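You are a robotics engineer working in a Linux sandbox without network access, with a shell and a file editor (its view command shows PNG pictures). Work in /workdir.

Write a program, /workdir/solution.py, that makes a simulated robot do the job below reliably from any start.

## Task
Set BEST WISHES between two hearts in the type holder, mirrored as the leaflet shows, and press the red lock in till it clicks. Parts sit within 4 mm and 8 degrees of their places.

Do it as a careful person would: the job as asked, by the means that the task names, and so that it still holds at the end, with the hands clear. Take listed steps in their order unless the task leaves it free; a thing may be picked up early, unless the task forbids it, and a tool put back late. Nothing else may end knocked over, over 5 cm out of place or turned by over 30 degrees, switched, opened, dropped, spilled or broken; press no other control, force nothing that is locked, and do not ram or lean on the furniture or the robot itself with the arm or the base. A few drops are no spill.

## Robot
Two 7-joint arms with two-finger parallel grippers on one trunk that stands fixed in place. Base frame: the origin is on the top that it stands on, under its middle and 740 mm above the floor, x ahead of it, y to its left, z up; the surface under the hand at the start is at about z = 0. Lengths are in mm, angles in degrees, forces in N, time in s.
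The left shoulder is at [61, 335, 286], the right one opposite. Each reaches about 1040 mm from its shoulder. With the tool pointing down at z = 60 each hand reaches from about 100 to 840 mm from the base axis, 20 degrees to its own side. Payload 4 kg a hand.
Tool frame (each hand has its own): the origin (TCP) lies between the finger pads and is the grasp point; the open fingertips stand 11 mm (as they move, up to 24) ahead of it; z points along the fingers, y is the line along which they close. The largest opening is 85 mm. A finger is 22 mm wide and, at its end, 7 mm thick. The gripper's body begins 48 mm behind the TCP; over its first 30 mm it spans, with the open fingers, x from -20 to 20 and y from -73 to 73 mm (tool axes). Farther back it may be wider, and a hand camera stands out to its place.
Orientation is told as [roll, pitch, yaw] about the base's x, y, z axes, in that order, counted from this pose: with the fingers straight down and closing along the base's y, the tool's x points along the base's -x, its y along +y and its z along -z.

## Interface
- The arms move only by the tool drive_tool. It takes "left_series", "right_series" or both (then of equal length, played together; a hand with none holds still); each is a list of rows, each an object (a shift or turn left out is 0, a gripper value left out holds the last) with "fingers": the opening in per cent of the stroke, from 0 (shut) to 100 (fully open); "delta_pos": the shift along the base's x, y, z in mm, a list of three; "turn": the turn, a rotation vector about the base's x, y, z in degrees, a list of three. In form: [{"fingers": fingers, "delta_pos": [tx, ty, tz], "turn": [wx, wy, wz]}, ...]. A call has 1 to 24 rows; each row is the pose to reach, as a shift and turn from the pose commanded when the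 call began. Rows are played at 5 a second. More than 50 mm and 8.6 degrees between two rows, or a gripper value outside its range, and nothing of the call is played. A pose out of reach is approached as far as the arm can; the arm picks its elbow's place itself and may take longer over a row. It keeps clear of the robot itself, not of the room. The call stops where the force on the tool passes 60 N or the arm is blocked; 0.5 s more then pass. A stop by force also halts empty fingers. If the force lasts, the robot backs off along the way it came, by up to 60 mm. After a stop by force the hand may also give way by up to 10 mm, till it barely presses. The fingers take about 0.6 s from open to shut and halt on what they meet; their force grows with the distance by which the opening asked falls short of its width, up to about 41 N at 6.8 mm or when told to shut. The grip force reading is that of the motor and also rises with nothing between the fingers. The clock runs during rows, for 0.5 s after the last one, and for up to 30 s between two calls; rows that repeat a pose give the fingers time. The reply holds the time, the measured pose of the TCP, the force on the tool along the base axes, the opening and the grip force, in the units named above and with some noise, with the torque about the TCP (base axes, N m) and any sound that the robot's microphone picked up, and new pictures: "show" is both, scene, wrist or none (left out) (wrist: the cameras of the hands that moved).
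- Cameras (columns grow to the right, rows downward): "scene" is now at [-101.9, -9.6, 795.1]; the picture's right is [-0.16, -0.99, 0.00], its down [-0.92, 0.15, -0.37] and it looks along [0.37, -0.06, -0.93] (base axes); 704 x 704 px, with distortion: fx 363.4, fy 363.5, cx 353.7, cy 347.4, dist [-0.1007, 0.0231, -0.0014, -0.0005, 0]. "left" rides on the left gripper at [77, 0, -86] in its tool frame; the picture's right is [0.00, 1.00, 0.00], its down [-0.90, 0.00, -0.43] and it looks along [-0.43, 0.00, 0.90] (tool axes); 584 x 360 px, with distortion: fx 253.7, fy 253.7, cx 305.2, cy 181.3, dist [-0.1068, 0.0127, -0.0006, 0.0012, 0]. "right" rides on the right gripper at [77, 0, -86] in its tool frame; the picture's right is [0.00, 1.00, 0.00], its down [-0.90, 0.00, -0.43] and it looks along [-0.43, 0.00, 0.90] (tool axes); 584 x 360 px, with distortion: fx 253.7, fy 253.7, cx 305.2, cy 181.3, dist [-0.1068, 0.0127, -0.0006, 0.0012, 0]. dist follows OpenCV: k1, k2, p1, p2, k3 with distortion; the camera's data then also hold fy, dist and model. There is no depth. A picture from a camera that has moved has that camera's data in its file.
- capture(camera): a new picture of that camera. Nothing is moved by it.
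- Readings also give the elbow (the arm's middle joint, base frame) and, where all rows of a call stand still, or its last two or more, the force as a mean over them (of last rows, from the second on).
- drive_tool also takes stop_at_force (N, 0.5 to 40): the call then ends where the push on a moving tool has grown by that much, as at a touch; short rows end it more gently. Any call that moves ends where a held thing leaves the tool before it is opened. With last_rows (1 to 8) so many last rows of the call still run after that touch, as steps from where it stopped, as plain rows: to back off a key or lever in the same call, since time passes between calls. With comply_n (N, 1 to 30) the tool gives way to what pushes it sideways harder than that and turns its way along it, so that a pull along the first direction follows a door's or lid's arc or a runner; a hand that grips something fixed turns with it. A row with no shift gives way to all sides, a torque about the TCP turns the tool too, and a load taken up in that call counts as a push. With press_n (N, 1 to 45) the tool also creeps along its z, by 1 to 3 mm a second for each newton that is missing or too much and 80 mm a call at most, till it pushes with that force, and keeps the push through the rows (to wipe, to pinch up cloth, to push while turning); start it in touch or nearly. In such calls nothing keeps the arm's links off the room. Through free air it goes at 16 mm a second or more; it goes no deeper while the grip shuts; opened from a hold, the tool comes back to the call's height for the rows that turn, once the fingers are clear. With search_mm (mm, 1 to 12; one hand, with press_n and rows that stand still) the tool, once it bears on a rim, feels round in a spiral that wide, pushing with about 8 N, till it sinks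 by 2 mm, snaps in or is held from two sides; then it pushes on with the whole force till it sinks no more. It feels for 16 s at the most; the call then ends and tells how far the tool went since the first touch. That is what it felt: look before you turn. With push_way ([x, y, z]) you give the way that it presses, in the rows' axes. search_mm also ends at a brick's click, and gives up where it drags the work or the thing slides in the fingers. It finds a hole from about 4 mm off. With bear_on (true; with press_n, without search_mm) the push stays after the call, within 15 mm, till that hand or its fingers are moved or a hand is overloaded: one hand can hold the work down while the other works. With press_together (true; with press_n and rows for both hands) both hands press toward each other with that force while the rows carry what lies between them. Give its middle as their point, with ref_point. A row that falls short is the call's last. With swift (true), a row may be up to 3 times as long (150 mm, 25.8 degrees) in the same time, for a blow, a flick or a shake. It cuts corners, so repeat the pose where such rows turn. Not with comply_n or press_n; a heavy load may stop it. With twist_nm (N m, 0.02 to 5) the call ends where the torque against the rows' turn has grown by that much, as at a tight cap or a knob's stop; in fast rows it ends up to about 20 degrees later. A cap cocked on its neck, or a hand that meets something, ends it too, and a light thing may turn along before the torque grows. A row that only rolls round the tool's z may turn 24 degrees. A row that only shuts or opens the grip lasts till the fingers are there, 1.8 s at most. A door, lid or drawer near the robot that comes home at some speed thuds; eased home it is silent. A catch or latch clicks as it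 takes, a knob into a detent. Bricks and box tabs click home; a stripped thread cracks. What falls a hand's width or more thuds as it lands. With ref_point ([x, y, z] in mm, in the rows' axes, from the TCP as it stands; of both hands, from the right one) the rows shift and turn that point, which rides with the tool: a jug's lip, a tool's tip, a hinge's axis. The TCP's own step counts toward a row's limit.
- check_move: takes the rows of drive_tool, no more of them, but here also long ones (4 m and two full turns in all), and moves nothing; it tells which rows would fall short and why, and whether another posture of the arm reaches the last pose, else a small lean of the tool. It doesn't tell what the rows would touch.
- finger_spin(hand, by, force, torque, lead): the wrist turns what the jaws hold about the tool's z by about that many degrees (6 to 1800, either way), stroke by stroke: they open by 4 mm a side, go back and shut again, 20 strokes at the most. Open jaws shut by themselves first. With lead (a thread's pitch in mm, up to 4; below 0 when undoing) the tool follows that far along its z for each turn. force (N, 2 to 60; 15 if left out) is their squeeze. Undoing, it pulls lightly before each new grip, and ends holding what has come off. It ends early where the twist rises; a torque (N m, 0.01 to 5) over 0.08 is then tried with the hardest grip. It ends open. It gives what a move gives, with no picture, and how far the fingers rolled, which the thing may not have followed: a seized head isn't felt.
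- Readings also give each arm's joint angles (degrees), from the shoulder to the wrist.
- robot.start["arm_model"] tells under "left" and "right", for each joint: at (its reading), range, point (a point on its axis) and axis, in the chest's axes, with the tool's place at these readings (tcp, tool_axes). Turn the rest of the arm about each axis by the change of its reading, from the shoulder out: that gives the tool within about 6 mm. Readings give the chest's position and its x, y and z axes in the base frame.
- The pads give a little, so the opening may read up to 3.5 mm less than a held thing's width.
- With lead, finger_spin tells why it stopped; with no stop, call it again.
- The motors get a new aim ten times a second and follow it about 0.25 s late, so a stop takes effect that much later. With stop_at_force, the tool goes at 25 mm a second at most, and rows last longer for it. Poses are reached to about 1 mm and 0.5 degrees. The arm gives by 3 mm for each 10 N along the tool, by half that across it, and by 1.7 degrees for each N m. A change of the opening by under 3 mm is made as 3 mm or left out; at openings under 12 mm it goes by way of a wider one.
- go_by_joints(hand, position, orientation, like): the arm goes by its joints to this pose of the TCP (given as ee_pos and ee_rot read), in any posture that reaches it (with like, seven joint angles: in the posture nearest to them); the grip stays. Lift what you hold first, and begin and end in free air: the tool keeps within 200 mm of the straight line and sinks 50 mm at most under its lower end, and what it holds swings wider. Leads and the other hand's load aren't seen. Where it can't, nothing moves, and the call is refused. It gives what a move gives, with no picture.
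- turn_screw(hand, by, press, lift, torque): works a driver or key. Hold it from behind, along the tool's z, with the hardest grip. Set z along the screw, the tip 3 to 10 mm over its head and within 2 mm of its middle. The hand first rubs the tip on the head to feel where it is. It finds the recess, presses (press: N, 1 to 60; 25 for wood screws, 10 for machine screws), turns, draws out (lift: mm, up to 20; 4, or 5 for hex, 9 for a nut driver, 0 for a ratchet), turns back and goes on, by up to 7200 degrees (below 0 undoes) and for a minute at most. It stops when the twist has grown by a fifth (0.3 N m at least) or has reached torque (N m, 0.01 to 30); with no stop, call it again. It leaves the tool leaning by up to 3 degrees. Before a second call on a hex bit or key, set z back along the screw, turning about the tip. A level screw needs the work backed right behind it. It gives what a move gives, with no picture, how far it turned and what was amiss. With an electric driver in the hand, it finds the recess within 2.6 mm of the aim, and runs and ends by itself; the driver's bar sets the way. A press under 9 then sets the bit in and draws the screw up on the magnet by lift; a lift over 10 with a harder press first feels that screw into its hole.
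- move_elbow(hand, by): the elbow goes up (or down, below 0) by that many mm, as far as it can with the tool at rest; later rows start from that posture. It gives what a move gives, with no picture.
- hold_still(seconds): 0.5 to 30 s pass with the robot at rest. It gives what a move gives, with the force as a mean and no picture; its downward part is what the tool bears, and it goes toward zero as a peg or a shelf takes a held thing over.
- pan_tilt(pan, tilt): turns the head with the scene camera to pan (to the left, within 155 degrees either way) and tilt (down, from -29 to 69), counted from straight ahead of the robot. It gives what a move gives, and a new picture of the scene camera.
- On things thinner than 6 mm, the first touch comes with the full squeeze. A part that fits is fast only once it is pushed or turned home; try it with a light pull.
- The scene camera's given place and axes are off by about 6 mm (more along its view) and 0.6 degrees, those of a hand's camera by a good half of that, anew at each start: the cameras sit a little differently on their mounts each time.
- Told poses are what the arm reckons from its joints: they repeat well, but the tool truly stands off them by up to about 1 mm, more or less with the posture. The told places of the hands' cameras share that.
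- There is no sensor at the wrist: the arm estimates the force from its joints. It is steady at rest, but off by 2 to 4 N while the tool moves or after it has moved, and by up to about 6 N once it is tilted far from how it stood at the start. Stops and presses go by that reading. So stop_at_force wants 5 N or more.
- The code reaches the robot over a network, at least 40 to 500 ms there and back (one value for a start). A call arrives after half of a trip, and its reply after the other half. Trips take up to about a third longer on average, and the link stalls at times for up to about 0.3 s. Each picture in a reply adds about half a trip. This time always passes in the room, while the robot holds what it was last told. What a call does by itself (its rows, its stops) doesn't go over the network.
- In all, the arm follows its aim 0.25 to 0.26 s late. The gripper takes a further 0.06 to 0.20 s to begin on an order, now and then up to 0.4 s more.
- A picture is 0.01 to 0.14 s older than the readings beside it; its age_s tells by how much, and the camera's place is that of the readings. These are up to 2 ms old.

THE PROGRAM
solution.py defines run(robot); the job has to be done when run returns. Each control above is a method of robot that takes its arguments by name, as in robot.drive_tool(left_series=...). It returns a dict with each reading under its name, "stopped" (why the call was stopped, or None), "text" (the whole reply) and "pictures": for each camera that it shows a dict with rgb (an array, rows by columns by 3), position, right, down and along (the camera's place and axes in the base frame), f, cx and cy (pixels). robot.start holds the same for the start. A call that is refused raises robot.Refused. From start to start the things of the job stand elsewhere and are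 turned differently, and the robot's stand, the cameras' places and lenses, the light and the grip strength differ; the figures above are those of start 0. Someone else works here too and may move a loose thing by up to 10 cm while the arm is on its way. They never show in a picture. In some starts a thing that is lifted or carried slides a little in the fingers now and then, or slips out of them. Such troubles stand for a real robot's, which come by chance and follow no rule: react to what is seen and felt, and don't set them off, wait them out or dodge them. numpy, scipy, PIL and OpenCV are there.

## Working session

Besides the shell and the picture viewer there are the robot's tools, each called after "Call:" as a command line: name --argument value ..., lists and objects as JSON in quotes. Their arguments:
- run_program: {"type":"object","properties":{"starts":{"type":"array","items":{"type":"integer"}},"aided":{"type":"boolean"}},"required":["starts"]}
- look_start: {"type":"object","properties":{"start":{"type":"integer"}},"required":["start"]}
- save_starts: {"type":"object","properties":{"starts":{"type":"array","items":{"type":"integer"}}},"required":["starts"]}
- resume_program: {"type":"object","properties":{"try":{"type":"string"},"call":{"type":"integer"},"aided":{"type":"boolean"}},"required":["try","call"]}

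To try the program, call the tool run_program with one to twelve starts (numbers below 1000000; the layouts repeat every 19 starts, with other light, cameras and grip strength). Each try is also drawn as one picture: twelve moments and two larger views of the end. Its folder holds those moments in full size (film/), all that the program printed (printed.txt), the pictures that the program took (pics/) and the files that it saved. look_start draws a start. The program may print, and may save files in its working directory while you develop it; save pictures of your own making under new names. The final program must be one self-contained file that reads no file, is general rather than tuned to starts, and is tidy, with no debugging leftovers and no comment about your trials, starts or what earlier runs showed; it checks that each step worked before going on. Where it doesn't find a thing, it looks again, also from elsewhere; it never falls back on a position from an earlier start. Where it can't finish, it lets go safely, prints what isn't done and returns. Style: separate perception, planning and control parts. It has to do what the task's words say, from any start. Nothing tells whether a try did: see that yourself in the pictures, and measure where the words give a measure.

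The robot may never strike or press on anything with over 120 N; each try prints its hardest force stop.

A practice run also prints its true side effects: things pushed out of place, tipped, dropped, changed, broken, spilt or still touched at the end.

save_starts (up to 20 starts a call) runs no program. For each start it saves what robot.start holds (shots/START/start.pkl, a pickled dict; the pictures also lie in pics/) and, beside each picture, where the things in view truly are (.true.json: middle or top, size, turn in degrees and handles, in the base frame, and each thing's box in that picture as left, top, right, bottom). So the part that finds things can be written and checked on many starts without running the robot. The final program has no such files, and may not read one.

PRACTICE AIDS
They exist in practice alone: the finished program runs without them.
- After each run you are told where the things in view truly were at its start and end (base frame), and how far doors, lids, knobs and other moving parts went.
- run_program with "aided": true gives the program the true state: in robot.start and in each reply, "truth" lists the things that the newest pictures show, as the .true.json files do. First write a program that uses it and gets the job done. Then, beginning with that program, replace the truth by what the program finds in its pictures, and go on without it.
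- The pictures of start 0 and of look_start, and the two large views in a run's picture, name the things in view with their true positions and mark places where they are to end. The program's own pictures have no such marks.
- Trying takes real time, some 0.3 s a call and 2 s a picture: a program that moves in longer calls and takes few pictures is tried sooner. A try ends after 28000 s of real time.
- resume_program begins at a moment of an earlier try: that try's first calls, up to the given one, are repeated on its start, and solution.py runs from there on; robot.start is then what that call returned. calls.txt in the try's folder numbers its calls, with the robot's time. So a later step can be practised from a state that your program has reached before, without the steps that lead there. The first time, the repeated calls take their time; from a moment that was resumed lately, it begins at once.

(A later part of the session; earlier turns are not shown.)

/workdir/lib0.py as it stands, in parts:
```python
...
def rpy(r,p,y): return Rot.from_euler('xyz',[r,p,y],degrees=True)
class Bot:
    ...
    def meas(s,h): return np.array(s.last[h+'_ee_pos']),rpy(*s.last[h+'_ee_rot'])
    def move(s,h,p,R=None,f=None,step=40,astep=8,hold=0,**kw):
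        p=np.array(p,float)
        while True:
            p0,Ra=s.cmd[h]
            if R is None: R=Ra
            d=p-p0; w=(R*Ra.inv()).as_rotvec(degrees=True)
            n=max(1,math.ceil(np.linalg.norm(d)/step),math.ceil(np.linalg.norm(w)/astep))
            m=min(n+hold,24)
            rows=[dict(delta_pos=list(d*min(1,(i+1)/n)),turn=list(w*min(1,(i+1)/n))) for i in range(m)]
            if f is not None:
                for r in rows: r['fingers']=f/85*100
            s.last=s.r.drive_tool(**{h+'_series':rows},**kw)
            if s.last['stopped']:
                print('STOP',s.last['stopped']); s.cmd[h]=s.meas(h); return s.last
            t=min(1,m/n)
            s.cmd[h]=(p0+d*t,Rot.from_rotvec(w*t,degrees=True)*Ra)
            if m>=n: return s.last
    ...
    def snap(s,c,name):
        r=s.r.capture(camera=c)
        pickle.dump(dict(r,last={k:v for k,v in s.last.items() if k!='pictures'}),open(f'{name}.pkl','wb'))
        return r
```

View /workdir/tmp/b.png

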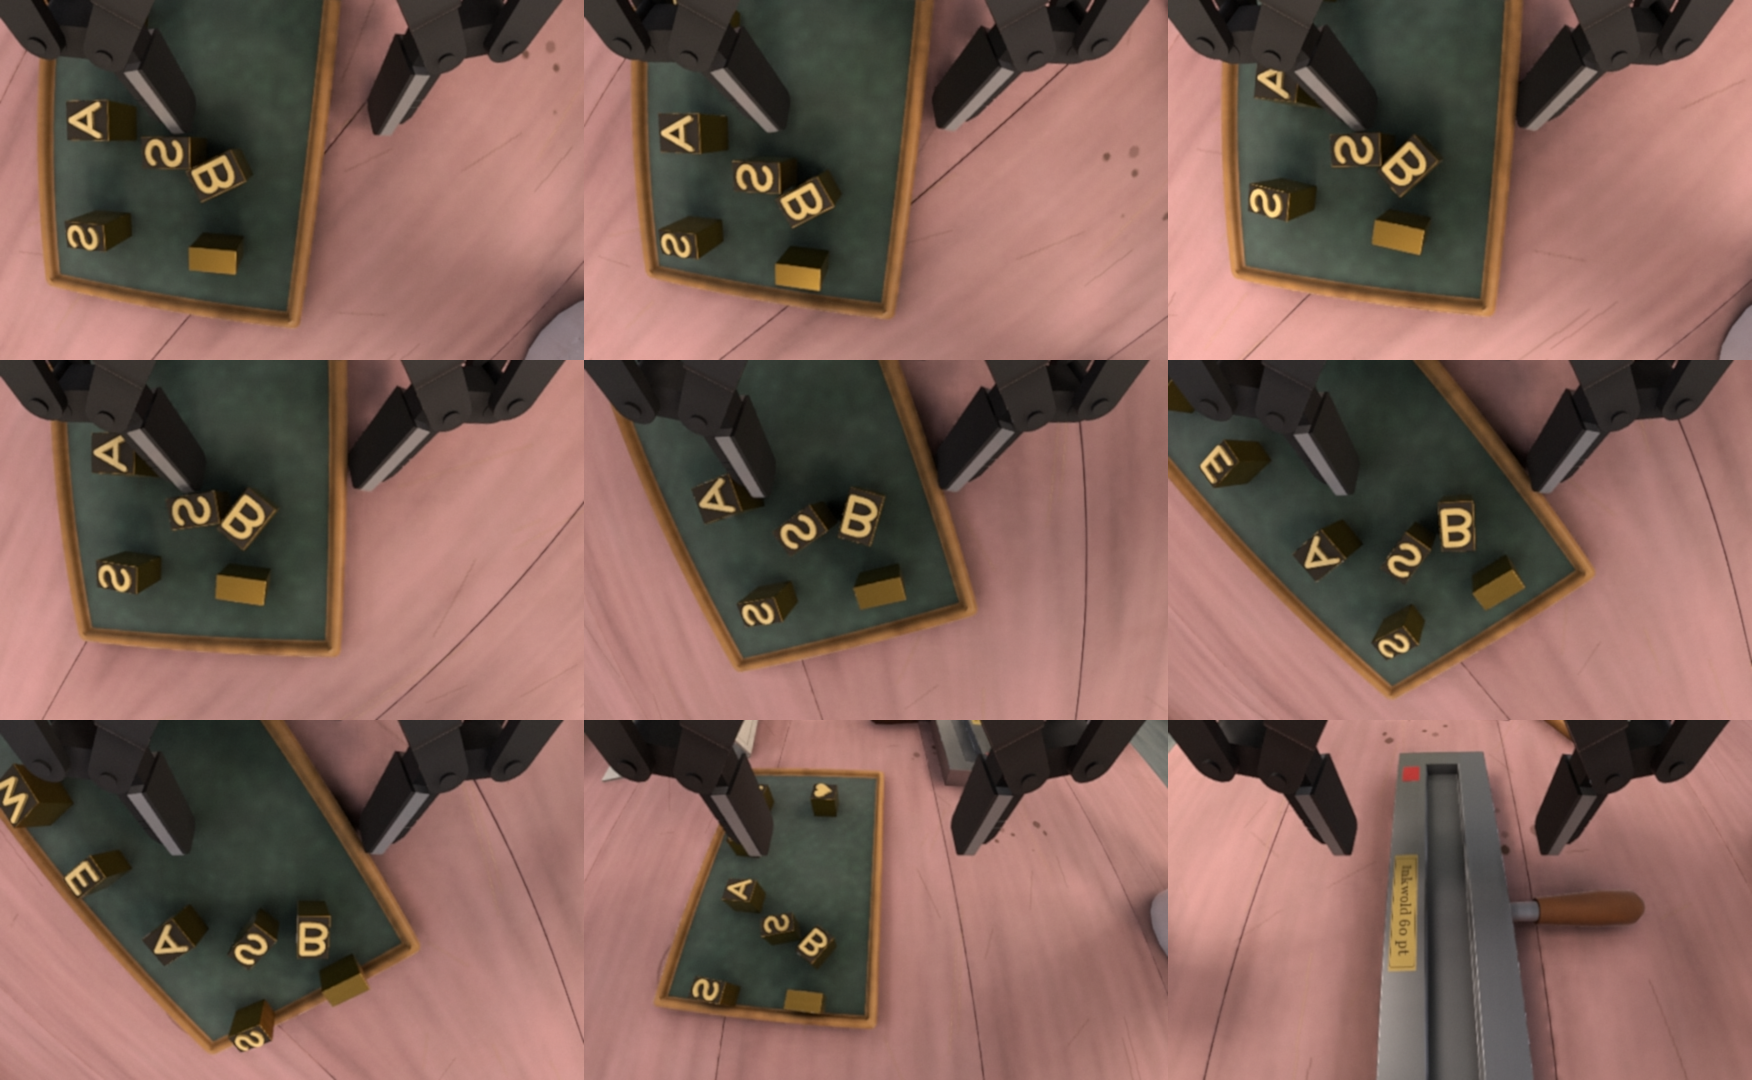

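```bash
cd /workdir; sed -i 's/        p=np.array(p,float)\n//' lib0.py; python3 - <<'E'
s=open('/workdir/lib0.py').read()
s=s.replace("        p=np.array(p,float)\n","        p=np.array(p,float); assert p[2]>=s.floor,p\n").replace("s.n=0","s.n=0; s.floor=50")
open('/workdir/lib0.py','w').write(s)
E
cat lib0.py > solution.py; cat >> solution.py <<'E'
def run(robot):
    b=Bot(robot)
    T=robot.start['truth']
    def th(T,n): return [t for t in T if t['name']==n][0]
    H=np.array(th(T,'type holder')['centre'])
    b.move('right',[350,-400,250])
    b.move('left',[H[0]-35,H[1],120],hold=10)
    H=np.array(th(b.snap('scene','s0')['truth'],'type holder')['centre']);yaw=np.radians(th(T,'type holder')['yaw'])
    C=H[:2]-39*np.array([-np.sin(yaw),np.cos(yaw)])
    for h,park,g in(('left',[300,350,200],1),('right',[300,-350,200],-1)):
        k=0
        for y,z in((0,110),(45,70),(90,110),(90,50),(135,80),(180,110),(180,60),(225,80),(270,100)):
            R=rpy(0,0,y*g)
            b.move(h,np.r_[C,z]+R.apply([25,0,0]),R,hold=2); b.snap(h,f'H{h}{k}');k+=1
            print(h,y,b.last[h+'_joint angles'],np.round(b.meas(h)[0]-b.cmd[h][0],1),b.last[h+'_ee_rot'])
        for y in (180,90):
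            R=rpy(0,-25,y*g)
            b.move(h,np.r_[C,60]+rpy(0,0,y*g).apply([40,0,0]),R,hold=2); b.snap(h,f'H{h}{k}');k+=1
        b.move(h,np.r_[C,150],rpy(0,0,90*g))
        P=[t for t in T if t['size'][1]==21 and (t['centre'][1]>0)==(h=='left')]
        for i,t in enumerate(P):
            y=t['yaw']+(180 if g>0 else 0)
            for dy in ((0,-90,-135) if t['name']=='spring lock' else (0,)):
                R=rpy(0,-25,y+dy)
                b.move(h,np.r_[t['centre'][:2],62]+rpy(0,0,y+dy).apply([65,0,0]),R,hold=2); b.snap(h,f'P{h}{i}_{-dy}_'+t['name'].replace(' ','_'))
        c=np.mean([t['centre'][:2] for t in P],0)
        k=0
        b.move(h,np.r_[c,100],rpy(0,0,180*g))
        for y,z in((270,100),(225,80),(180,70),(135,100),(90,65),(45,90),(15,70)):
            R=rpy(0,0,y*g)
            b.move(h,np.r_[c,z]+R.apply([35,0,0]),R,hold=2); b.snap(h,f'T{h}{k}');k+=1
            print(h,y,b.last[h+'_joint angles'],np.round(b.meas(h)[0]-b.cmd[h][0],1),b.last[h+'_ee_rot'])
        b.move(h,park,rpy(0,0,90*g))
        for f in (50,35,21,0):
            b.move(h,park,f=f,hold=3); b.snap(h,f'F{h}{f}'); print(f,b.last[h+'_width'])
E
```

```text
(no output)
```

Call:
run_program --starts '[16]' --aided true

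```text
start 16: the program ran to its end; ended at 172 s after 129 calls; force stops 0; side effects: none; picture: runs/005_start16/film.png
truly, at the start (base frame, mm): type holder middle [275.0, 43.0, 11.0], turned -88.0 degrees; heart type middle [404.0, -200.0, 18.0], turned -88.0 degrees; letter b type middle [325.0, 352.0, 18.0], turned -65.0 degrees; letter e type middle [402.0, -304.0, 18.0], turned -91.0 degrees; letter s type middle [351.0, 306.0, 18.0], turned -56.0 degrees; letter t type middle [403.0, -252.0, 18.0], turned -93.0 degrees; word space middle [300.0, 397.0, 16.0], turned -58.0 degrees; letter w type middle [428.0, 290.0, 18.0], turned -65.0 degrees; letter i type middle [341.0, -355.0, 18.0], turned -91.0 degrees; letter s type middle [353.0, 426.0, 18.0], turned -56.0 degrees; letter h type middle [343.0, -251.0, 18.0], turned -93.0 degrees; letter e type middle [403.0, 335.0, 18.0], turned -58.0 degrees; letter s type middle [344.0, -199.0, 18.0], turned -95.0 degrees; heart type middle [376.0, 261.0, 18.0], turned -61.0 degrees; spring lock middle [401.0, -356.0, 22.0], turned -91.0 degrees; leaflet middle [606.0, -90.0, 133.0], turned -84.0 degrees
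truly, at the end (base frame, mm): type holder middle [275.0, 43.0, 11.0], turned -88.0 degrees; heart type middle [404.0, -200.0, 18.0], turned -88.0 degrees; letter b type middle [325.0, 352.0, 18.0], turned -65.0 degrees; letter e type middle [402.0, -304.0, 18.0], turned -91.0 degrees; letter s type middle [351.0, 306.0, 18.0], turned -56.0 degrees; letter t type middle [403.0, -252.0, 18.0], turned -93.0 degrees; word space middle [300.0, 397.0, 16.0], turned -58.0 degrees; letter w type middle [428.0, 290.0, 18.0], turned -65.0 degrees; letter i type middle [341.0, -355.0, 18.0], turned -91.0 degrees; letter s type middle [353.0, 426.0, 18.0], turned -56.0 degrees; letter h type middle [343.0, -251.0, 18.0], turned -93.0 degrees; letter e type middle [403.0, 335.0, 18.0], turned -58.0 degrees; letter s type middle [344.0, -199.0, 18.0], turned -95.0 degrees; heart type middle [376.0, 261.0, 18.0], turned -61.0 degrees; spring lock middle [401.0, -356.0, 22.0], turned -91.0 degrees; letter o type middle [342.0, -303.0, 18.0], turned -93.0 degrees
, 0.1, 135.2]
left 180 [58.6, 20.8, -4.6, 125.1, 3.0, 34.1, -65.5] [-0.3 -0.1  0.2] [0.1, 0.1, -179.9]
left 180 [59.6, 28.2, -3.4, 127.9, 4.1, 23.9, -66.5] [-0.  -0.5  0.3] [0.1, 0.1, -179.9]
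left 225 [69.0, 26.4, 8.5, 124.0, -7.4, 29.8, -100.0] [-0.4  0.   0. ] [0.2, 0.0, -135.0]
left 270 [77.4, 26.1, 22.6, 120.0, -16.4, 37.1, -133.6] [ 0.1 -0.3  0.4] [-0.2, 0.2, -90.1]
left 270 [18.7, 20.4, 17.8, 130.1, -12.3, 31.1, -81.4] [-0.2  0.4  0.1] [-0.1, -0.2, -90.0]
left 225 [6.6, 21.2, 4.4, 135.4, -4.0, 23.4, -43.7] [-0.   0.2  0.1] [0.0, 0.0, -135.1]
left 180 [-8.2, 22.7, -8.0, 137.6, 9.2, 20.1, -7.7] [-0.5  0.2  0. ] [-0.1, 0.1, 179.9]
left 135 [-26.7, 20.0, -24.5, 133.0, 16.6, 29.7, 34.1] [-0.2 -0.7  0.2] [0.0, 0.1, 135.0]
left 90 [-32.6, 30.3, -32.1, 130.3, 34.7, 28.0, 62.4] [-0.2 -0.2  0. ] [0.2, 0.1, 90.1]
left 45 [-41.1, 33.3, -48.6, 124.7, 40.9, 39.2, 98.7] [ 0.3 -0.2 -0.2] [0.0, -0.2, 45.1]
left 15 [-39.9, 39.7, -52.6, 124.2, 50.4, 41.1, 117.2] [-0.1 -0.4 -0.3] [-0.1, 0.1, 15.1]
50 50.5
35 35.3
21 21.1
0 0.0
right 0 [31.4, 38.6, -45.5, 106.4, 35.4, 50.2, 85.6] [-0.1 -0.  -0.5] [0.0, 0.0, 0.0]
right 45 [40.1, 36.8, -30.2, 112.5, 29.3, 38.3, 46.3] [ 0.4 -0.2  0.4] [0.1, 0.0, -44.9]
right 90 [47.6, 28.4, -21.0, 113.6, 15.4, 40.4, 11.9] [-0.  -0.   0.1] [0.2, 0.2, -90.1]
right 90 [50.7, 35.6, -17.0, 116.5, 19.6, 30.5, 8.2] [-0.4 -0.5 -0.2] [0.0, 0.0, -90.0]
right 135 [61.3, 30.4, -6.0, 115.5, 5.4, 34.3, -26.0] [ 0.3 -0.2  0.2] [0.0, 0.0, -135.1]
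right 180 [72.4, 27.7, 6.5, 111.8, -4.7, 40.7, -63.2] [-0.1  0.1  0.5] [-0.1, 0.0, 179.9]
right 180 [71.6, 33.7, 5.4, 114.3, -5.8, 32.2, -62.2] [0.1 0.1 0. ] [-0.1, 0.0, 179.9]
right 225 [81.0, 33.5, 19.0, 110.2, -16.7, 38.8, -97.0] [-0.5 -0.1 -0.2] [-0.1, -0.1, 134.9]
right 270 [88.1, 34.5, 32.5, 107.0, -25.2, 45.5, -132.2] [-0.1 -0.  -0.1] [-0.1, -0.2, 90.1]
right 270 [42.0, 24.5, 34.3, 126.2, -24.0, 35.4, -80.3] [-0.6 -0.1  0.2] [-0.1, -0.1, 90.0]
right 225 [30.0, 23.7, 19.1, 131.4, -16.6, 27.1, -42.5] [-0.2 -0.5  0. ] [0.1, 0.0, 135.0]
right 180 [14.9, 23.6, 4.9, 134.3, -5.0, 22.3, -5.5] [-0.5 -0.1  0.2] [0.1, -0.1, -179.8]
right 135 [-0.7, 19.7, -8.3, 130.9, 6.0, 29.9, 32.8] [-0.6 -0.3  0.1] [0.0, -0.2, -134.9]
right 90 [-10.6, 28.4, -18.4, 128.7, 20.1, 25.5, 66.1] [-0.7 -0.3  0. ] [0.0, 0.1, -89.9]
right 45 [-20.6, 29.7, -34.4, 122.7, 28.9, 35.3, 100.5] [-0.1 -0.1 -0.6] [0.2, -0.1, -45.2]
right 15 [-21.0, 35.7, -39.8, 121.3, 38.9, 36.4, 118.8] [-0.1  0.3 -0.4] [0.0, 0.1, -15.2]
50 50.2
35 35.3
21 21.1
0 0.0
```

```bash
cd /workdir; cat > tmp/c.py <<'E'
import pickle, sys, numpy as np, cv2, glob
from scipy.spatial.transform import Rotation as Rot
from scipy.optimize import least_squares
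from scipy.ndimage import map_coordinates
R0=np.diag([-1.,1.,-1.])
class V:
    def __init__(s,f):
        d=pickle.load(open(f,'rb')); s.d=d; s.h,p=list(d['pictures'].items())[0]; s.p=p; s.rgb=p['rgb']; s.name=f
        R=np.array([p['right'],p['down'],p['along']]).T; u,_,vt=np.linalg.svd(R); s.R0=u@vt; s.c0=np.array(p['position'],float); s.R,s.c=s.R0,s.c0
        s.F=s.rgb.astype(np.float32)
    def corr(s,x): s.c=s.c0+s.R0@x[:3]; s.R=s.R0@Rot.from_rotvec(x[3:6],degrees=True).as_matrix()
    def proj(s,P):
        q=(np.asarray(P,float)-s.c)@s.R; x,y=q[...,0]/q[...,2],q[...,1]/q[...,2]; k1,k2,p1,p2,k3=s.p['dist']; r=x*x+y*y; g=1+r*(k1+r*(k2+r*k3))
        return np.stack([s.p['f']*(x*g+2*p1*x*y+p2*(r+2*x*x))+s.p['cx'],s.p['fy']*(y*g+p1*(r+2*y*y)+2*p2*x*y)+s.p['cy']],-1)
    def samp(s,uv,it=cv2.INTER_CUBIC): return cv2.remap(s.F,uv[...,0].astype('f4'),uv[...,1].astype('f4'),it)
    def rect(s,c,yaw,z,w,h,res):
        a=np.radians(yaw); ex=np.array([np.cos(a),np.sin(a),0]); ey=np.array([-np.sin(a),np.cos(a),0])
        X,Y=np.meshgrid(np.arange(-w/2,w/2+1e-6,res),-np.arange(-h/2,h/2+1e-6,res))
        return s.samp(s.proj(np.array([c[0],c[1],z])+X[...,None]*ex+Y[...,None]*ey)).clip(0,255).astype('u1')
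def grid(I,n):
    I=list(I)+[I[0]*0]*(-len(I)%n); return np.vstack([np.hstack(I[i:i+n]) for i in range(0,len(I),n)])
def save(f,a): cv2.imwrite(f,a[...,::-1])
E
cat > tmp/v.py <<'E'
from c import *
D='runs/005_start16/'
I=[]
for f in sorted(glob.glob(D+'P*')):
    v=V(f); I.append(cv2.resize(v.rgb[0:130,240:370][::-1,::-1].copy(),None,fx=2.6,fy=2.6,interpolation=cv2.INTER_CUBIC))
save('tmp/a.png',grid(I,4))
I=[V(f).rgb[::-1,::-1] for f in [D+'Fleft35.pkl',D+'Fleft21.pkl',D+'Fleft0.pkl',D+'Hleft2.pkl',D+'Hright3.pkl',D+'Hright10.pkl']]
save('tmp/b.png',grid(I,3))
E
python3 tmp/v.py
```

```text
(no output)
```

View /workdir/tmp/a.png

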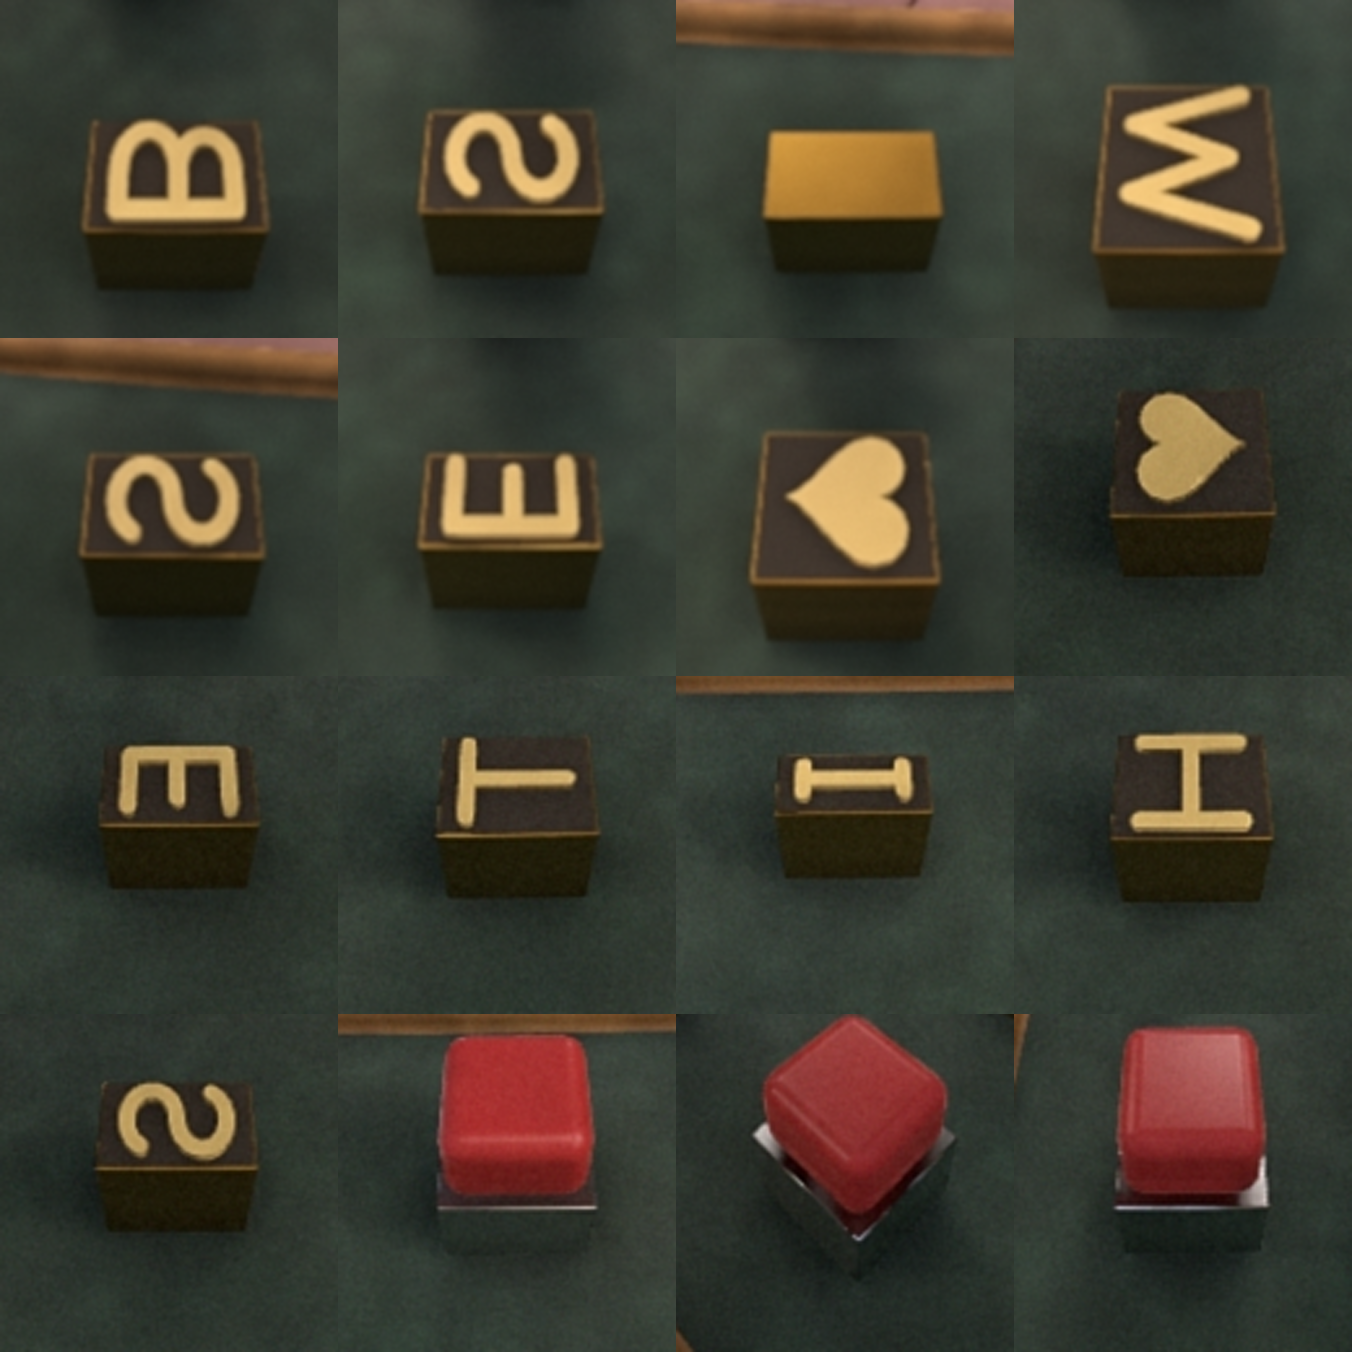

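View /workdir/tmp/b.png

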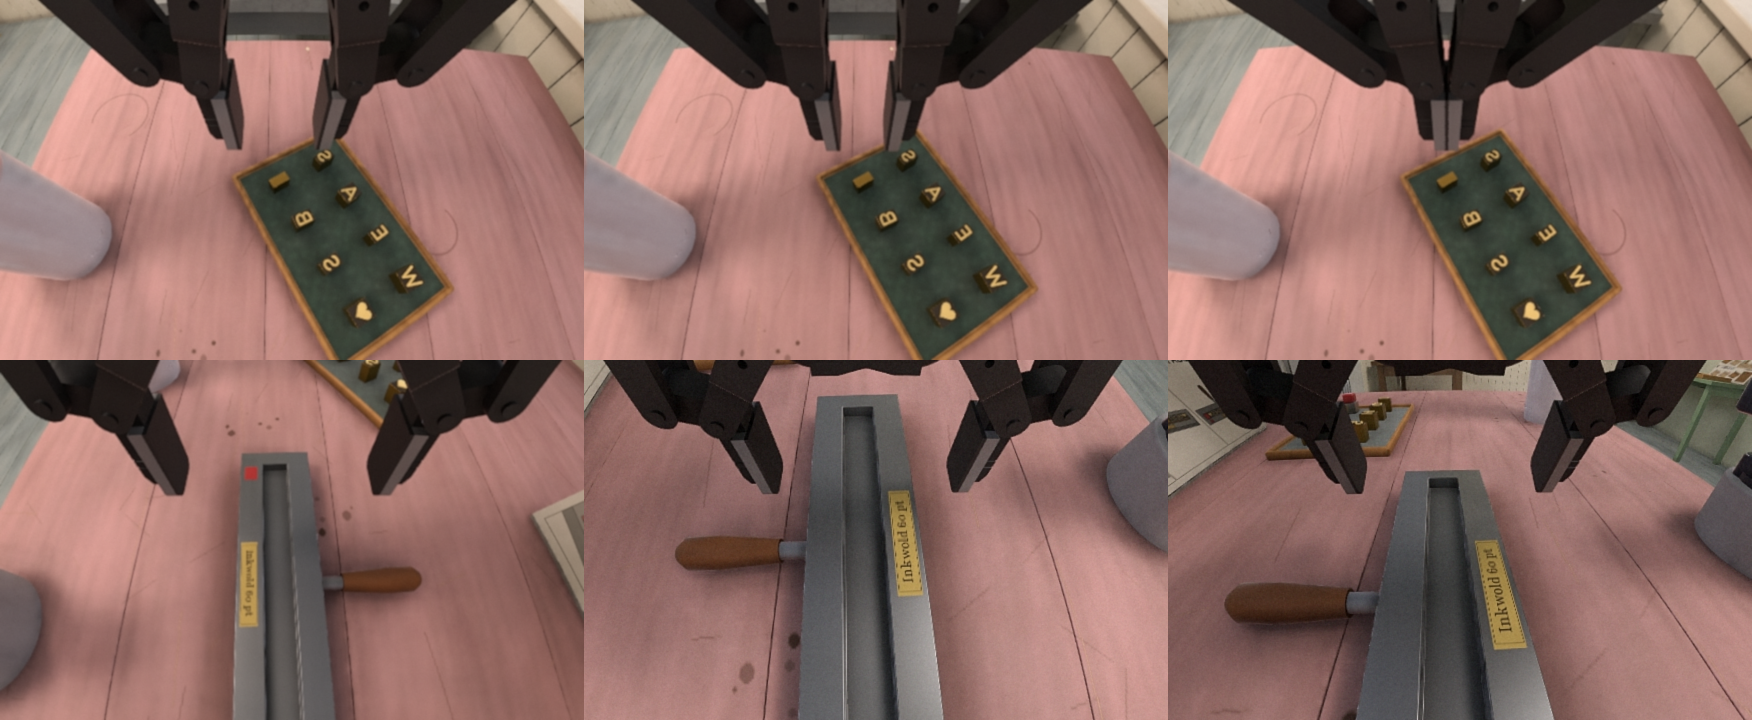

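```bash
cd /workdir; cat > tmp/v.py <<'E'
from c import *
D='runs/005_start16/'
C=np.array([275,43])-39*np.array([-np.sin(np.radians(-88)),np.cos(np.radians(-88))])
I=[V(D+f+'.pkl').rect(C,-88,21,270,80,0.2) for f in('Hleft0','Hright6','Hright5')]
save('tmp/a.png',grid(I,1))
E
python3 tmp/v.py
```

```text
(no output)
```

View /workdir/tmp/a.png

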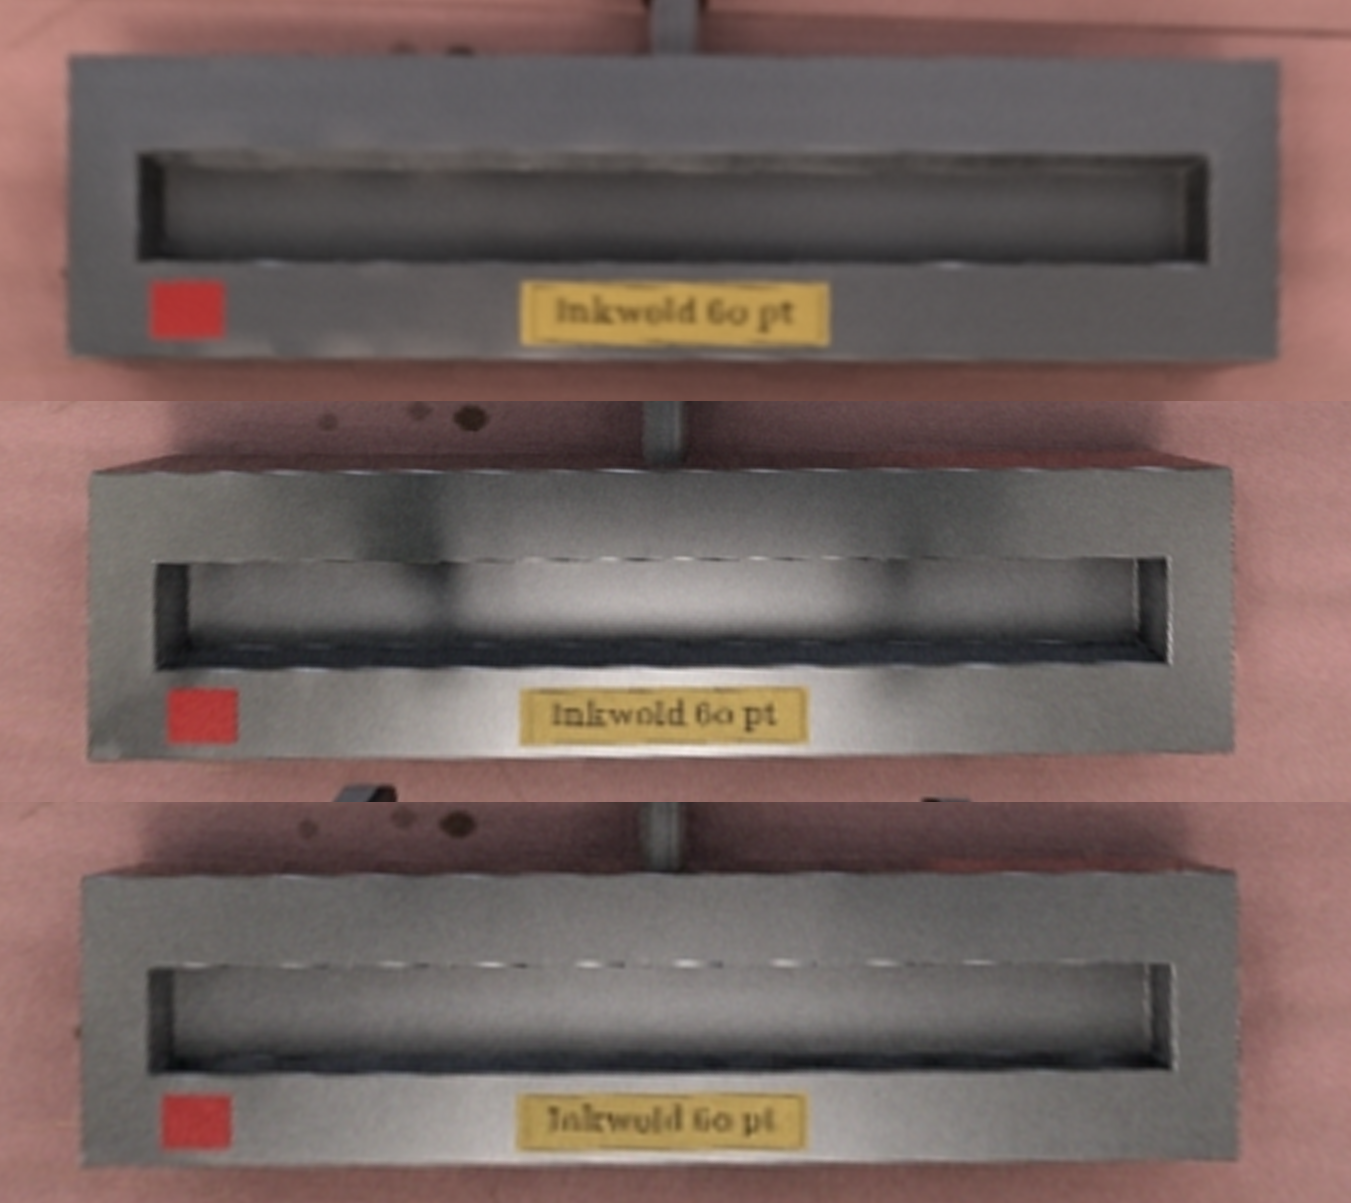

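```bash
cd /workdir; cat > tmp/fit.py <<'E'
from c import *
np.set_printoptions(precision=2,suppress=True,linewidth=160)
D='runs/005_start16/'
Vs=[V(D+f'H{h}{k}.pkl') for h in('left','right') for k in range(11)]
C=np.array([275,43])-39*np.array([-np.sin(np.radians(-88)),np.cos(np.radians(-88))])
# pose4, camL6, camR6, outer(2), slot(4), label(4), red(4)
x=np.r_[C,21,-88,np.zeros(12),119.5,29.5,-105.5,105.5,-11,11,-30,30,-27,-15,-103,-89,-26,-15]
def rects(x): return [(-x[16],x[16],-x[17],x[17]),x[18:22],x[22:26],x[26:30]]
S=[]
for r,(n,m) in enumerate(((120,30),(100,10),(30,6),(7,6))):
    for e in range(4):
        for t in (np.arange(n if e>1 else m)+1)/((n if e>1 else m)+1): S.append((r,e,t))
S=np.array(S); ri=S[:,0].astype(int); ei=S[:,1].astype(int); t=S[:,2]
def pts(x,off=0):
    Q=np.array(rects(x))[ri]; sg=np.where(ei%2,1,-1); val=Q[np.arange(len(S)),ei]+off*sg
    X=np.where(ei<2,val,Q[:,0]+t*(Q[:,1]-Q[:,0])); Y=np.where(ei<2,Q[:,2]+t*(Q[:,3]-Q[:,2]),val)
    return np.c_[X,Y,0*X]
def world(x,P): return Rot.from_euler('z',x[3],degrees=True).apply(P)+x[:3]
def setc(x):
    for v in Vs: v.corr(x[4:10] if v.h=='left' else x[10:16])
def measure(x,rng,chroma):
    setc(x); M=[]
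    P=pts(x); Tn=np.where((ei<2)[:,None],[0,1,0],[1,0,0])
    for v in Vs:
        u=v.proj(world(x,P)); d=v.proj(world(x,P+Tn*.1))-u; d/=np.linalg.norm(d,axis=1)[:,None]; n=np.c_[-d[:,1],d[:,0]]
        n*=np.sign(((v.proj(world(x,pts(x,.1)))-u)*n).sum(1))[:,None]
        s=np.arange(-rng-1,rng+1.01,.25); pr=v.samp(u[:,None]+s[None,:,None]*n[:,None])
        g=pr[:,8:]-pr[:,:-8]; s=s[4:-4]
        sc=np.linalg.norm(g,axis=2)
        sc[ri==2]=-(g[...,0]*.5+g[...,1]*.5-g[...,2])[ri==2]; sc[ri==3]=-(g[...,0]-g[...,1])[ri==3]; sc[ri==0]=(g[...,0]-g[...,1])[ri==0]
        k=sc[:,1:-1].argmax(1)+1; i=np.arange(len(k)); a,b,c=sc[i,k-1],sc[i,k],sc[i,k+1]
        o=s[k]+.25*np.clip(.5*(a-c)/(a-2*b+c-1e-9),-1,1)
        ok=(b>15)&(b>=a)&(b>=c)&(u[:,0]>8)&(u[:,0]<576)&(u[:,1]>8)&(u[:,1]<352)&(pr.max(2).min(1)>38)
        if chroma: ok&=ri>1
        M.append((ok,u+o[:,None]*n,n))
    return M
def res(x,M):
    setc(x); W=world(x,pts(x)); return [((v.proj(W[ok])-q[ok])*n[ok]).sum(1) for v,(ok,q,n) in zip(Vs,M)]
x0=x.copy()
for rng,ch,free in((12,1,16),(6,1,16),(4,0,30),(2,0,30),(1.5,0,30)):
    M=measure(x,rng,ch)
    r=least_squares(lambda y:np.concatenate(res(np.r_[y,x[free:]],M)+[(y-x0[:free])*.02]),x[:free],loss='soft_l1',f_scale=.3)
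    x[:free]=r.x; print(rng,x[:4],x[4:10],x[10:16],x[16:],np.median(abs(r.fun)))
for v,(ok,q,n),r in zip(Vs,M,res(x,M)):
    f=lambda y:((v.proj(world(np.r_[x[:4]+y,x[4:]],pts(x))[ok])-q[ok])*n[ok]).sum(1)
    s=least_squares(f,np.zeros(4),loss='soft_l1',f_scale=.3)
    print(v.name[-12:],ok.sum(),round(np.median(abs(r)),2),s.x,round(np.median(abs(s.fun)),2),np.array([np.median(s.fun[(ri[ok]==a)&(ei[ok]==e)]) for a in (0,1) for e in (2,3)]))
np.save('tmp/x16.npy',x)
E
python3 tmp/fit.py
```

```text
12 [236.24  41.75  20.35 -88.16] [ 0.77 -0.64  3.98 -0.43 -0.29 -0.04] [ 1.64 -1.71 -6.23  0.36  0.12  0.42] [ 119.5   29.5 -105.5  105.5  -11.    11.   -30.    30.   -27.   -15.  -103.   -89.   -26.   -15. ] 0.22253988456098603
6 [236.22  41.75  20.32 -88.21] [ 0.85 -0.65  4.05 -0.43 -0.32 -0.02] [ 1.49 -1.6  -6.31  0.41  0.15  0.44] [ 119.5   29.5 -105.5  105.5  -11.    11.   -30.    30.   -27.   -15.  -103.   -89.   -26.   -15. ] 0.2099229066744861
4 [236.27  41.89  19.98 -88.3 ] [ 0.92 -0.5   4.7  -0.36 -0.34  0.03] [ 1.35 -1.75 -5.87  0.35  0.18  0.54] [ 119.13   29.9  -105.39  105.31  -10.98   10.85  -30.08   30.18  -27.04  -15.15 -102.78  -88.52  -26.17  -15.08] 0.2635330137478414
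2 [236.28  41.89  19.96 -88.3 ] [ 0.9  -0.55  4.72 -0.38 -0.33  0.02] [ 1.38 -1.8  -5.87  0.34  0.18  0.54] [ 119.13   29.9  -105.39  105.32  -11.01   10.89  -30.08   30.2   -27.04  -15.14 -102.79  -88.54  -26.19  -15.06] 0.25856047815171823
1.5 [236.28  41.89  19.98 -88.28] [ 0.88 -0.55  4.67 -0.38 -0.32  0.02] [ 1.39 -1.8  -5.92  0.34  0.18  0.53] [ 119.15   29.9  -105.41  105.34  -11.02   10.87  -30.08   30.21  -27.05  -15.14 -102.8   -88.54  -26.19  -15.07] 0.253708803924538
6/Hleft0.pkl 442 0.24 [ 0.19 -0.41 -0.31  0.01] 0.18 [-0.2   0.02 -0.05  0.16]
6/Hleft1.pkl 478 0.26 [-0.04  0.02  0.03  0.  ] 0.26 [-0.2  -0.04  0.15  0.28]
6/Hleft2.pkl 338 0.25 [-0.09 -0.03 -0.1  -0.02] 0.21 [-0.09 -0.13  0.59  0.42]
6/Hleft3.pkl 369 0.33 [ 0.16 -0.02  0.11 -0.07] 0.2 [0.04 0.11 0.28 0.1 ]
6/Hleft4.pkl 383 0.24 [ 0.01 -0.13  0.17 -0.02] 0.24 [ 0.1   0.02 -0.23  0.  ]
6/Hleft5.pkl 482 0.21 [ 0.05  0.17 -0.02  0.01] 0.2 [-0.04 -0.04 -0.05 -0.07]
6/Hleft6.pkl 479 0.28 [ 0.05 -0.18  0.04  0.04] 0.21 [ 0.09 -0.08 -0.08 -0.04]
6/Hleft7.pkl 409 0.27 [ 0.13 -0.18  0.03  0.  ] 0.22 [-0.06  0.02 -0.07 -0.09]
6/Hleft8.pkl 368 0.2 [-0.   -0.16 -0.08 -0.02] 0.2 [-0.17  0.04  0.72  0.07]
6/Hleft9.pkl 436 0.41 [ 0.06 -0.23  0.12  0.1 ] 0.32 [ 0.11  0.05  0.06 -0.49]
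/Hleft10.pkl 336 0.18 [-0.03  0.02 -0.01 -0.08] 0.17 [0.05 0.12 0.08 0.01]
/Hright0.pkl 432 0.25 [-0.01  0.26  0.04  0.  ] 0.21 [-0.2   0.1  -0.06  0.18]
/Hright1.pkl 408 0.3 [-0.01  0.15 -0.41 -0.01] 0.22 [-0.07 -0.02  0.02  0.16]
/Hright2.pkl 326 0.21 [-0.08 -0.12 -0.48 -0.02] 0.19 [-0.1  -0.11  0.42 -0.03]
/Hright3.pkl 376 0.23 [-0.08  0.14 -0.18  0.01] 0.17 [-0.01  0.06 -0.3  -0.08]
/Hright4.pkl 426 0.23 [-0.    0.   -0.19  0.01] 0.22 [ 0.06 -0.03 -0.18 -0.08]
/Hright5.pkl 445 0.23 [-0.01  0.09  0.02  0.03] 0.22 [ 0.07 -0.13 -0.3  -0.24]
/Hright6.pkl 490 0.25 [0.01 0.09 0.17 0.02] 0.21 [ 0.07 -0.06 -0.15 -0.15]
/Hright7.pkl 415 0.25 [-0.09  0.07  0.21 -0.01] 0.19 [ 0.07  0.15 -0.42 -0.15]
/Hright8.pkl 299 0.2 [-0.06  0.4   0.04 -0.02] 0.17 [-0.1  -0.04  0.75  0.04]
/Hright9.pkl 482 0.33 [ 0.01  0.07 -0.04  0.03] 0.33 [ 0.16 -0.01 -0.09 -0.53]
Hright10.pkl 342 0.3 [ 0.01 -0.31 -0.22 -0.08] 0.25 [ 0.06  0.16 -0.33 -0.19]
```

```bash
cd /workdir; cat lib0.py > solution.py; cat >> solution.py <<'E'
def run(robot):
    b=Bot(robot)
    b.move('right',[350,-400,250])
    h='left'; R=rpy(0,0,90); p=np.array([330,140,70.])
    def rep(t): print(t,b.last['time'],np.round(b.meas(h)[0]-b.cmd[h][0],1),b.last[h+'_ee_rot'],b.last[h+'_contact_force'])
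    b.move(h,p,R); rep('arr')
    for i in range(3): b.move(h,p,R); rep('still')
    for i in range(5): p=p+[.3,0,0]; b.move(h,p,R); rep('+x')
    for i in range(5): p=p-[.3,0,0]; b.move(h,p,R); rep('-x')
    for i in range(5): p=p-[0,0,3]; b.move(h,p,R); rep('-z')
    for i in range(3):
        p=p+[0,0,15]; b.move(h,p,R); rep('up')
        p=p-[0,0,15]; b.move(h,p,R,step=3,stop_at_force=6); rep('down')
    b.last=robot.hold_still(seconds=2); rep('hold')
    print(robot.check_move(left_series=[dict(turn=[0,0,-200])]))
E
```

```text
(no output)
```

Call:
run_program --starts '[16]' --aided true

```text
start 16: the program ran to its end; ended at 33 s after 28 calls; force stops 0; side effects: none; picture: runs/006_start16/film.png
truly, at the start (base frame, mm): type holder middle [275.0, 43.0, 11.0], turned -88.0 degrees; heart type middle [404.0, -200.0, 18.0], turned -88.0 degrees; letter b type middle [325.0, 352.0, 18.0], turned -65.0 degrees; letter e type middle [402.0, -304.0, 18.0], turned -91.0 degrees; letter s type middle [351.0, 306.0, 18.0], turned -56.0 degrees; letter t type middle [403.0, -252.0, 18.0], turned -93.0 degrees; word space middle [300.0, 397.0, 16.0], turned -58.0 degrees; letter w type middle [428.0, 290.0, 18.0], turned -65.0 degrees; letter i type middle [341.0, -355.0, 18.0], turned -91.0 degrees; letter s type middle [353.0, 426.0, 18.0], turned -56.0 degrees; letter h type middle [343.0, -251.0, 18.0], turned -93.0 degrees; letter e type middle [403.0, 335.0, 18.0], turned -58.0 degrees; letter s type middle [344.0, -199.0, 18.0], turned -95.0 degrees; heart type middle [376.0, 261.0, 18.0], turned -61.0 degrees; spring lock middle [401.0, -356.0, 22.0], turned -91.0 degrees; leaflet middle [606.0, -90.0, 133.0], turned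 -84.0 degrees
truly, at the end (base frame, mm): type holder middle [187.0, 33.0, 11.0], turned -87.0 degrees; heart type middle [404.0, -200.0, 18.0], turned -88.0 degrees; letter b type middle [325.0, 352.0, 18.0], turned -65.0 degrees; letter e type middle [402.0, -304.0, 18.0], turned -91.0 degrees; letter s type middle [351.0, 306.0, 18.0], turned -56.0 degrees; letter t type middle [403.0, -252.0, 18.0], turned -93.0 degrees; word space middle [300.0, 397.0, 16.0], turned -58.0 degrees; letter w type middle [428.0, 290.0, 18.0], turned -65.0 degrees; letter i type middle [341.0, -355.0, 18.0], turned -91.0 degrees; letter s type middle [353.0, 426.0, 18.0], turned -56.0 degrees; letter h type middle [343.0, -251.0, 18.0], turned -93.0 degrees; letter e type middle [403.0, 335.0, 18.0], turned -58.0 degrees; letter s type middle [344.0, -199.0, 18.0], turned -95.0 degrees; heart type middle [376.0, 261.0, 18.0], turned -61.0 degrees; spring lock middle [401.0, -356.0, 22.0], turned -91.0 degrees; type case middle [364.0, 344.0, 6.0], turned -61.0 degrees
p 28.2 [0.1 0.1 0.8] [0.1, -0.1, 90.0] [1.9, 0.3, -2.4]
down 30.1 [-0.1 -0.4  0. ] [0.3, -0.1, 90.0] [0.8, 0.7, 0.4]
hold 32.8 [-0.2 -0.2  0. ] [0.2, -0.1, 90.0] [0.8, 0.7, 0.5]
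{'stopped': None, 'text': 'every row is in reach', 'every row is in reach': '', 'truth': [{'name': 'type holder', 'centre': [187.0, 33.0, 11.0], 'size': [239.0, 136.0, 21.0], 'yaw': -87.0, 'tilt': 0, 'foot_top_z': [0.0, 21.0]}, {'name': 'heart type', 'centre': [404.0, -200.0, 18.0], 'size': [19.0, 21.0, 23.0], 'yaw': -88.0, 'tilt': 0, 'foot_top_z': [6.0, 29.0]}, {'name': 'letter b type', 'centre': [325.0, 352.0, 18.0], 'size': [14.0, 21.0, 23.0], 'yaw': -65.0, 'tilt': 0, 'foot_top_z': [6.0, 29.0]}, {'name': 'letter e type', 'centre': [402.0, -304.0, 18.0], 'size': [12.0, 21.0, 23.0], 'yaw': -91.0, 'tilt': 0, 'foot_top_z': [6.0, 29.0]}, {'name': 'letter s type', 'centre': [351.0, 306.0, 18.0], 'size': [13.0, 21.0, 23.0], 'yaw': -56.0, 'tilt': 0, 'foot_top_z': [6.0, 29.0]}, {'name': 'letter t type', 'centre': [403.0, -252.0, 18.0], 'size': [15.0, 21.0, 23.0], 'yaw': -93.0, 'tilt': 0, 'foot_top_z': [6.0, 29.0]}, {'name': 'word space', 'centre': [300.0, 397.0, 16.0], 'size': [11.0, 21.0, 20.0], 'yaw': -58.0, 'tilt': 0, 'foot_top_z': [6.0, 26.0]}, {'name': 'letter w type', 'centre': [428.0, 290.0, 18.0], 'size': [21.0, 21.0, 23.0], 'yaw': -65.0, 'tilt': 0, 'foot_top_z': [6.0, 29.0]}, {'name': 'letter i type', 'centre': [341.0, -355.0, 18.0], 'size': [9.0, 21.0, 23.0], 'yaw': -91.0, 'tilt': 0, 'foot_top_z': [6.0, 29.0]}, {'name': 'letter s type', 'centre': [353.0, 426.0, 18.0], 'size': [13.0, 21.0, 23.0], 'yaw': -56.0, 'tilt': 0, 'foot_top_z': [6.0, 29.0]}, {'name': 'letter h type', 'centre': [343.0, -251.0, 18.0], 'size': [16.0, 21.0, 23.0], 'yaw': -93.0, 'tilt': 0, 'foot_top_z': [6.0, 29.0]}, {'name': 'letter e type', 'centre': [403.0, 335.0, 18.0], 'size': [12.0, 21.0, 23.0], 'yaw': -58.0, 'tilt': 0, 'foot_top_z': [6.0, 29.0]}, {'name': 'letter s type', 'centre': [344.0, -199.0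, 18.0], 'size': [13.0, 21.0, 23.0], 'yaw': -95.0, 'tilt': 0, 'foot_top_z': [6.0, 29.0]}, {'name': 'heart type', 'centre': [376.0, 261.0, 18.0], 'size': [19.0, 21.0, 23.0], 'yaw': -61.0, 'tilt': 0, 'foot_top_z': [6.0, 29.0]}, {'name': 'spring lock', 'centre': [401.0, -356.0, 22.0], 'size': [20.0, 21.0, 32.0], 'yaw': -91.0, 'tilt': 0, 'foot_top_z': [6.0, 38.0]}, {'name': 'type case', 'centre': [364.0, 344.0, 6.0], 'size': [235.0, 150.0, 11.0], 'yaw': -61.0, 'tilt': 0, 'foot_top_z': [0.0, 11.0]}], 'pictures': {}}
```

```bash
cd /workdir; cat > tmp/v.py <<'E'
from c import *
import json
D='runs/005_start16/'
x=np.load('tmp/x16.npy')
T=json.load(open('shots/16/pics/000_scene.true.json'))['things']
I=[]
for h in('left','right'):
    P=[t for t in T if t['size'][1]==21 and (t['centre'][1]>0)==(h=='left')]
    P.append(dict(name='a',centre=[378,380,0],yaw=-56,foot_top_z=[6,29]) if h=='left' else dict(name='o',centre=[342,-303,0],yaw=-93,foot_top_z=[6,29]))
    for i,t in enumerate(P):
        f=(glob.glob(D+f'P{h}{i}_0*')+[D+f'T{h}2.pkl'])[0]
        v=V(f); v.corr(x[4:10] if h=='left' else x[10:16])
        a=v.rect(t['centre'],t['yaw'],t['foot_top_z'][1],26,26,.1)
        I.append(a)
save('tmp/a.png',grid(I,6))
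E
python3 tmp/v.py
```

```text
(no output)
```

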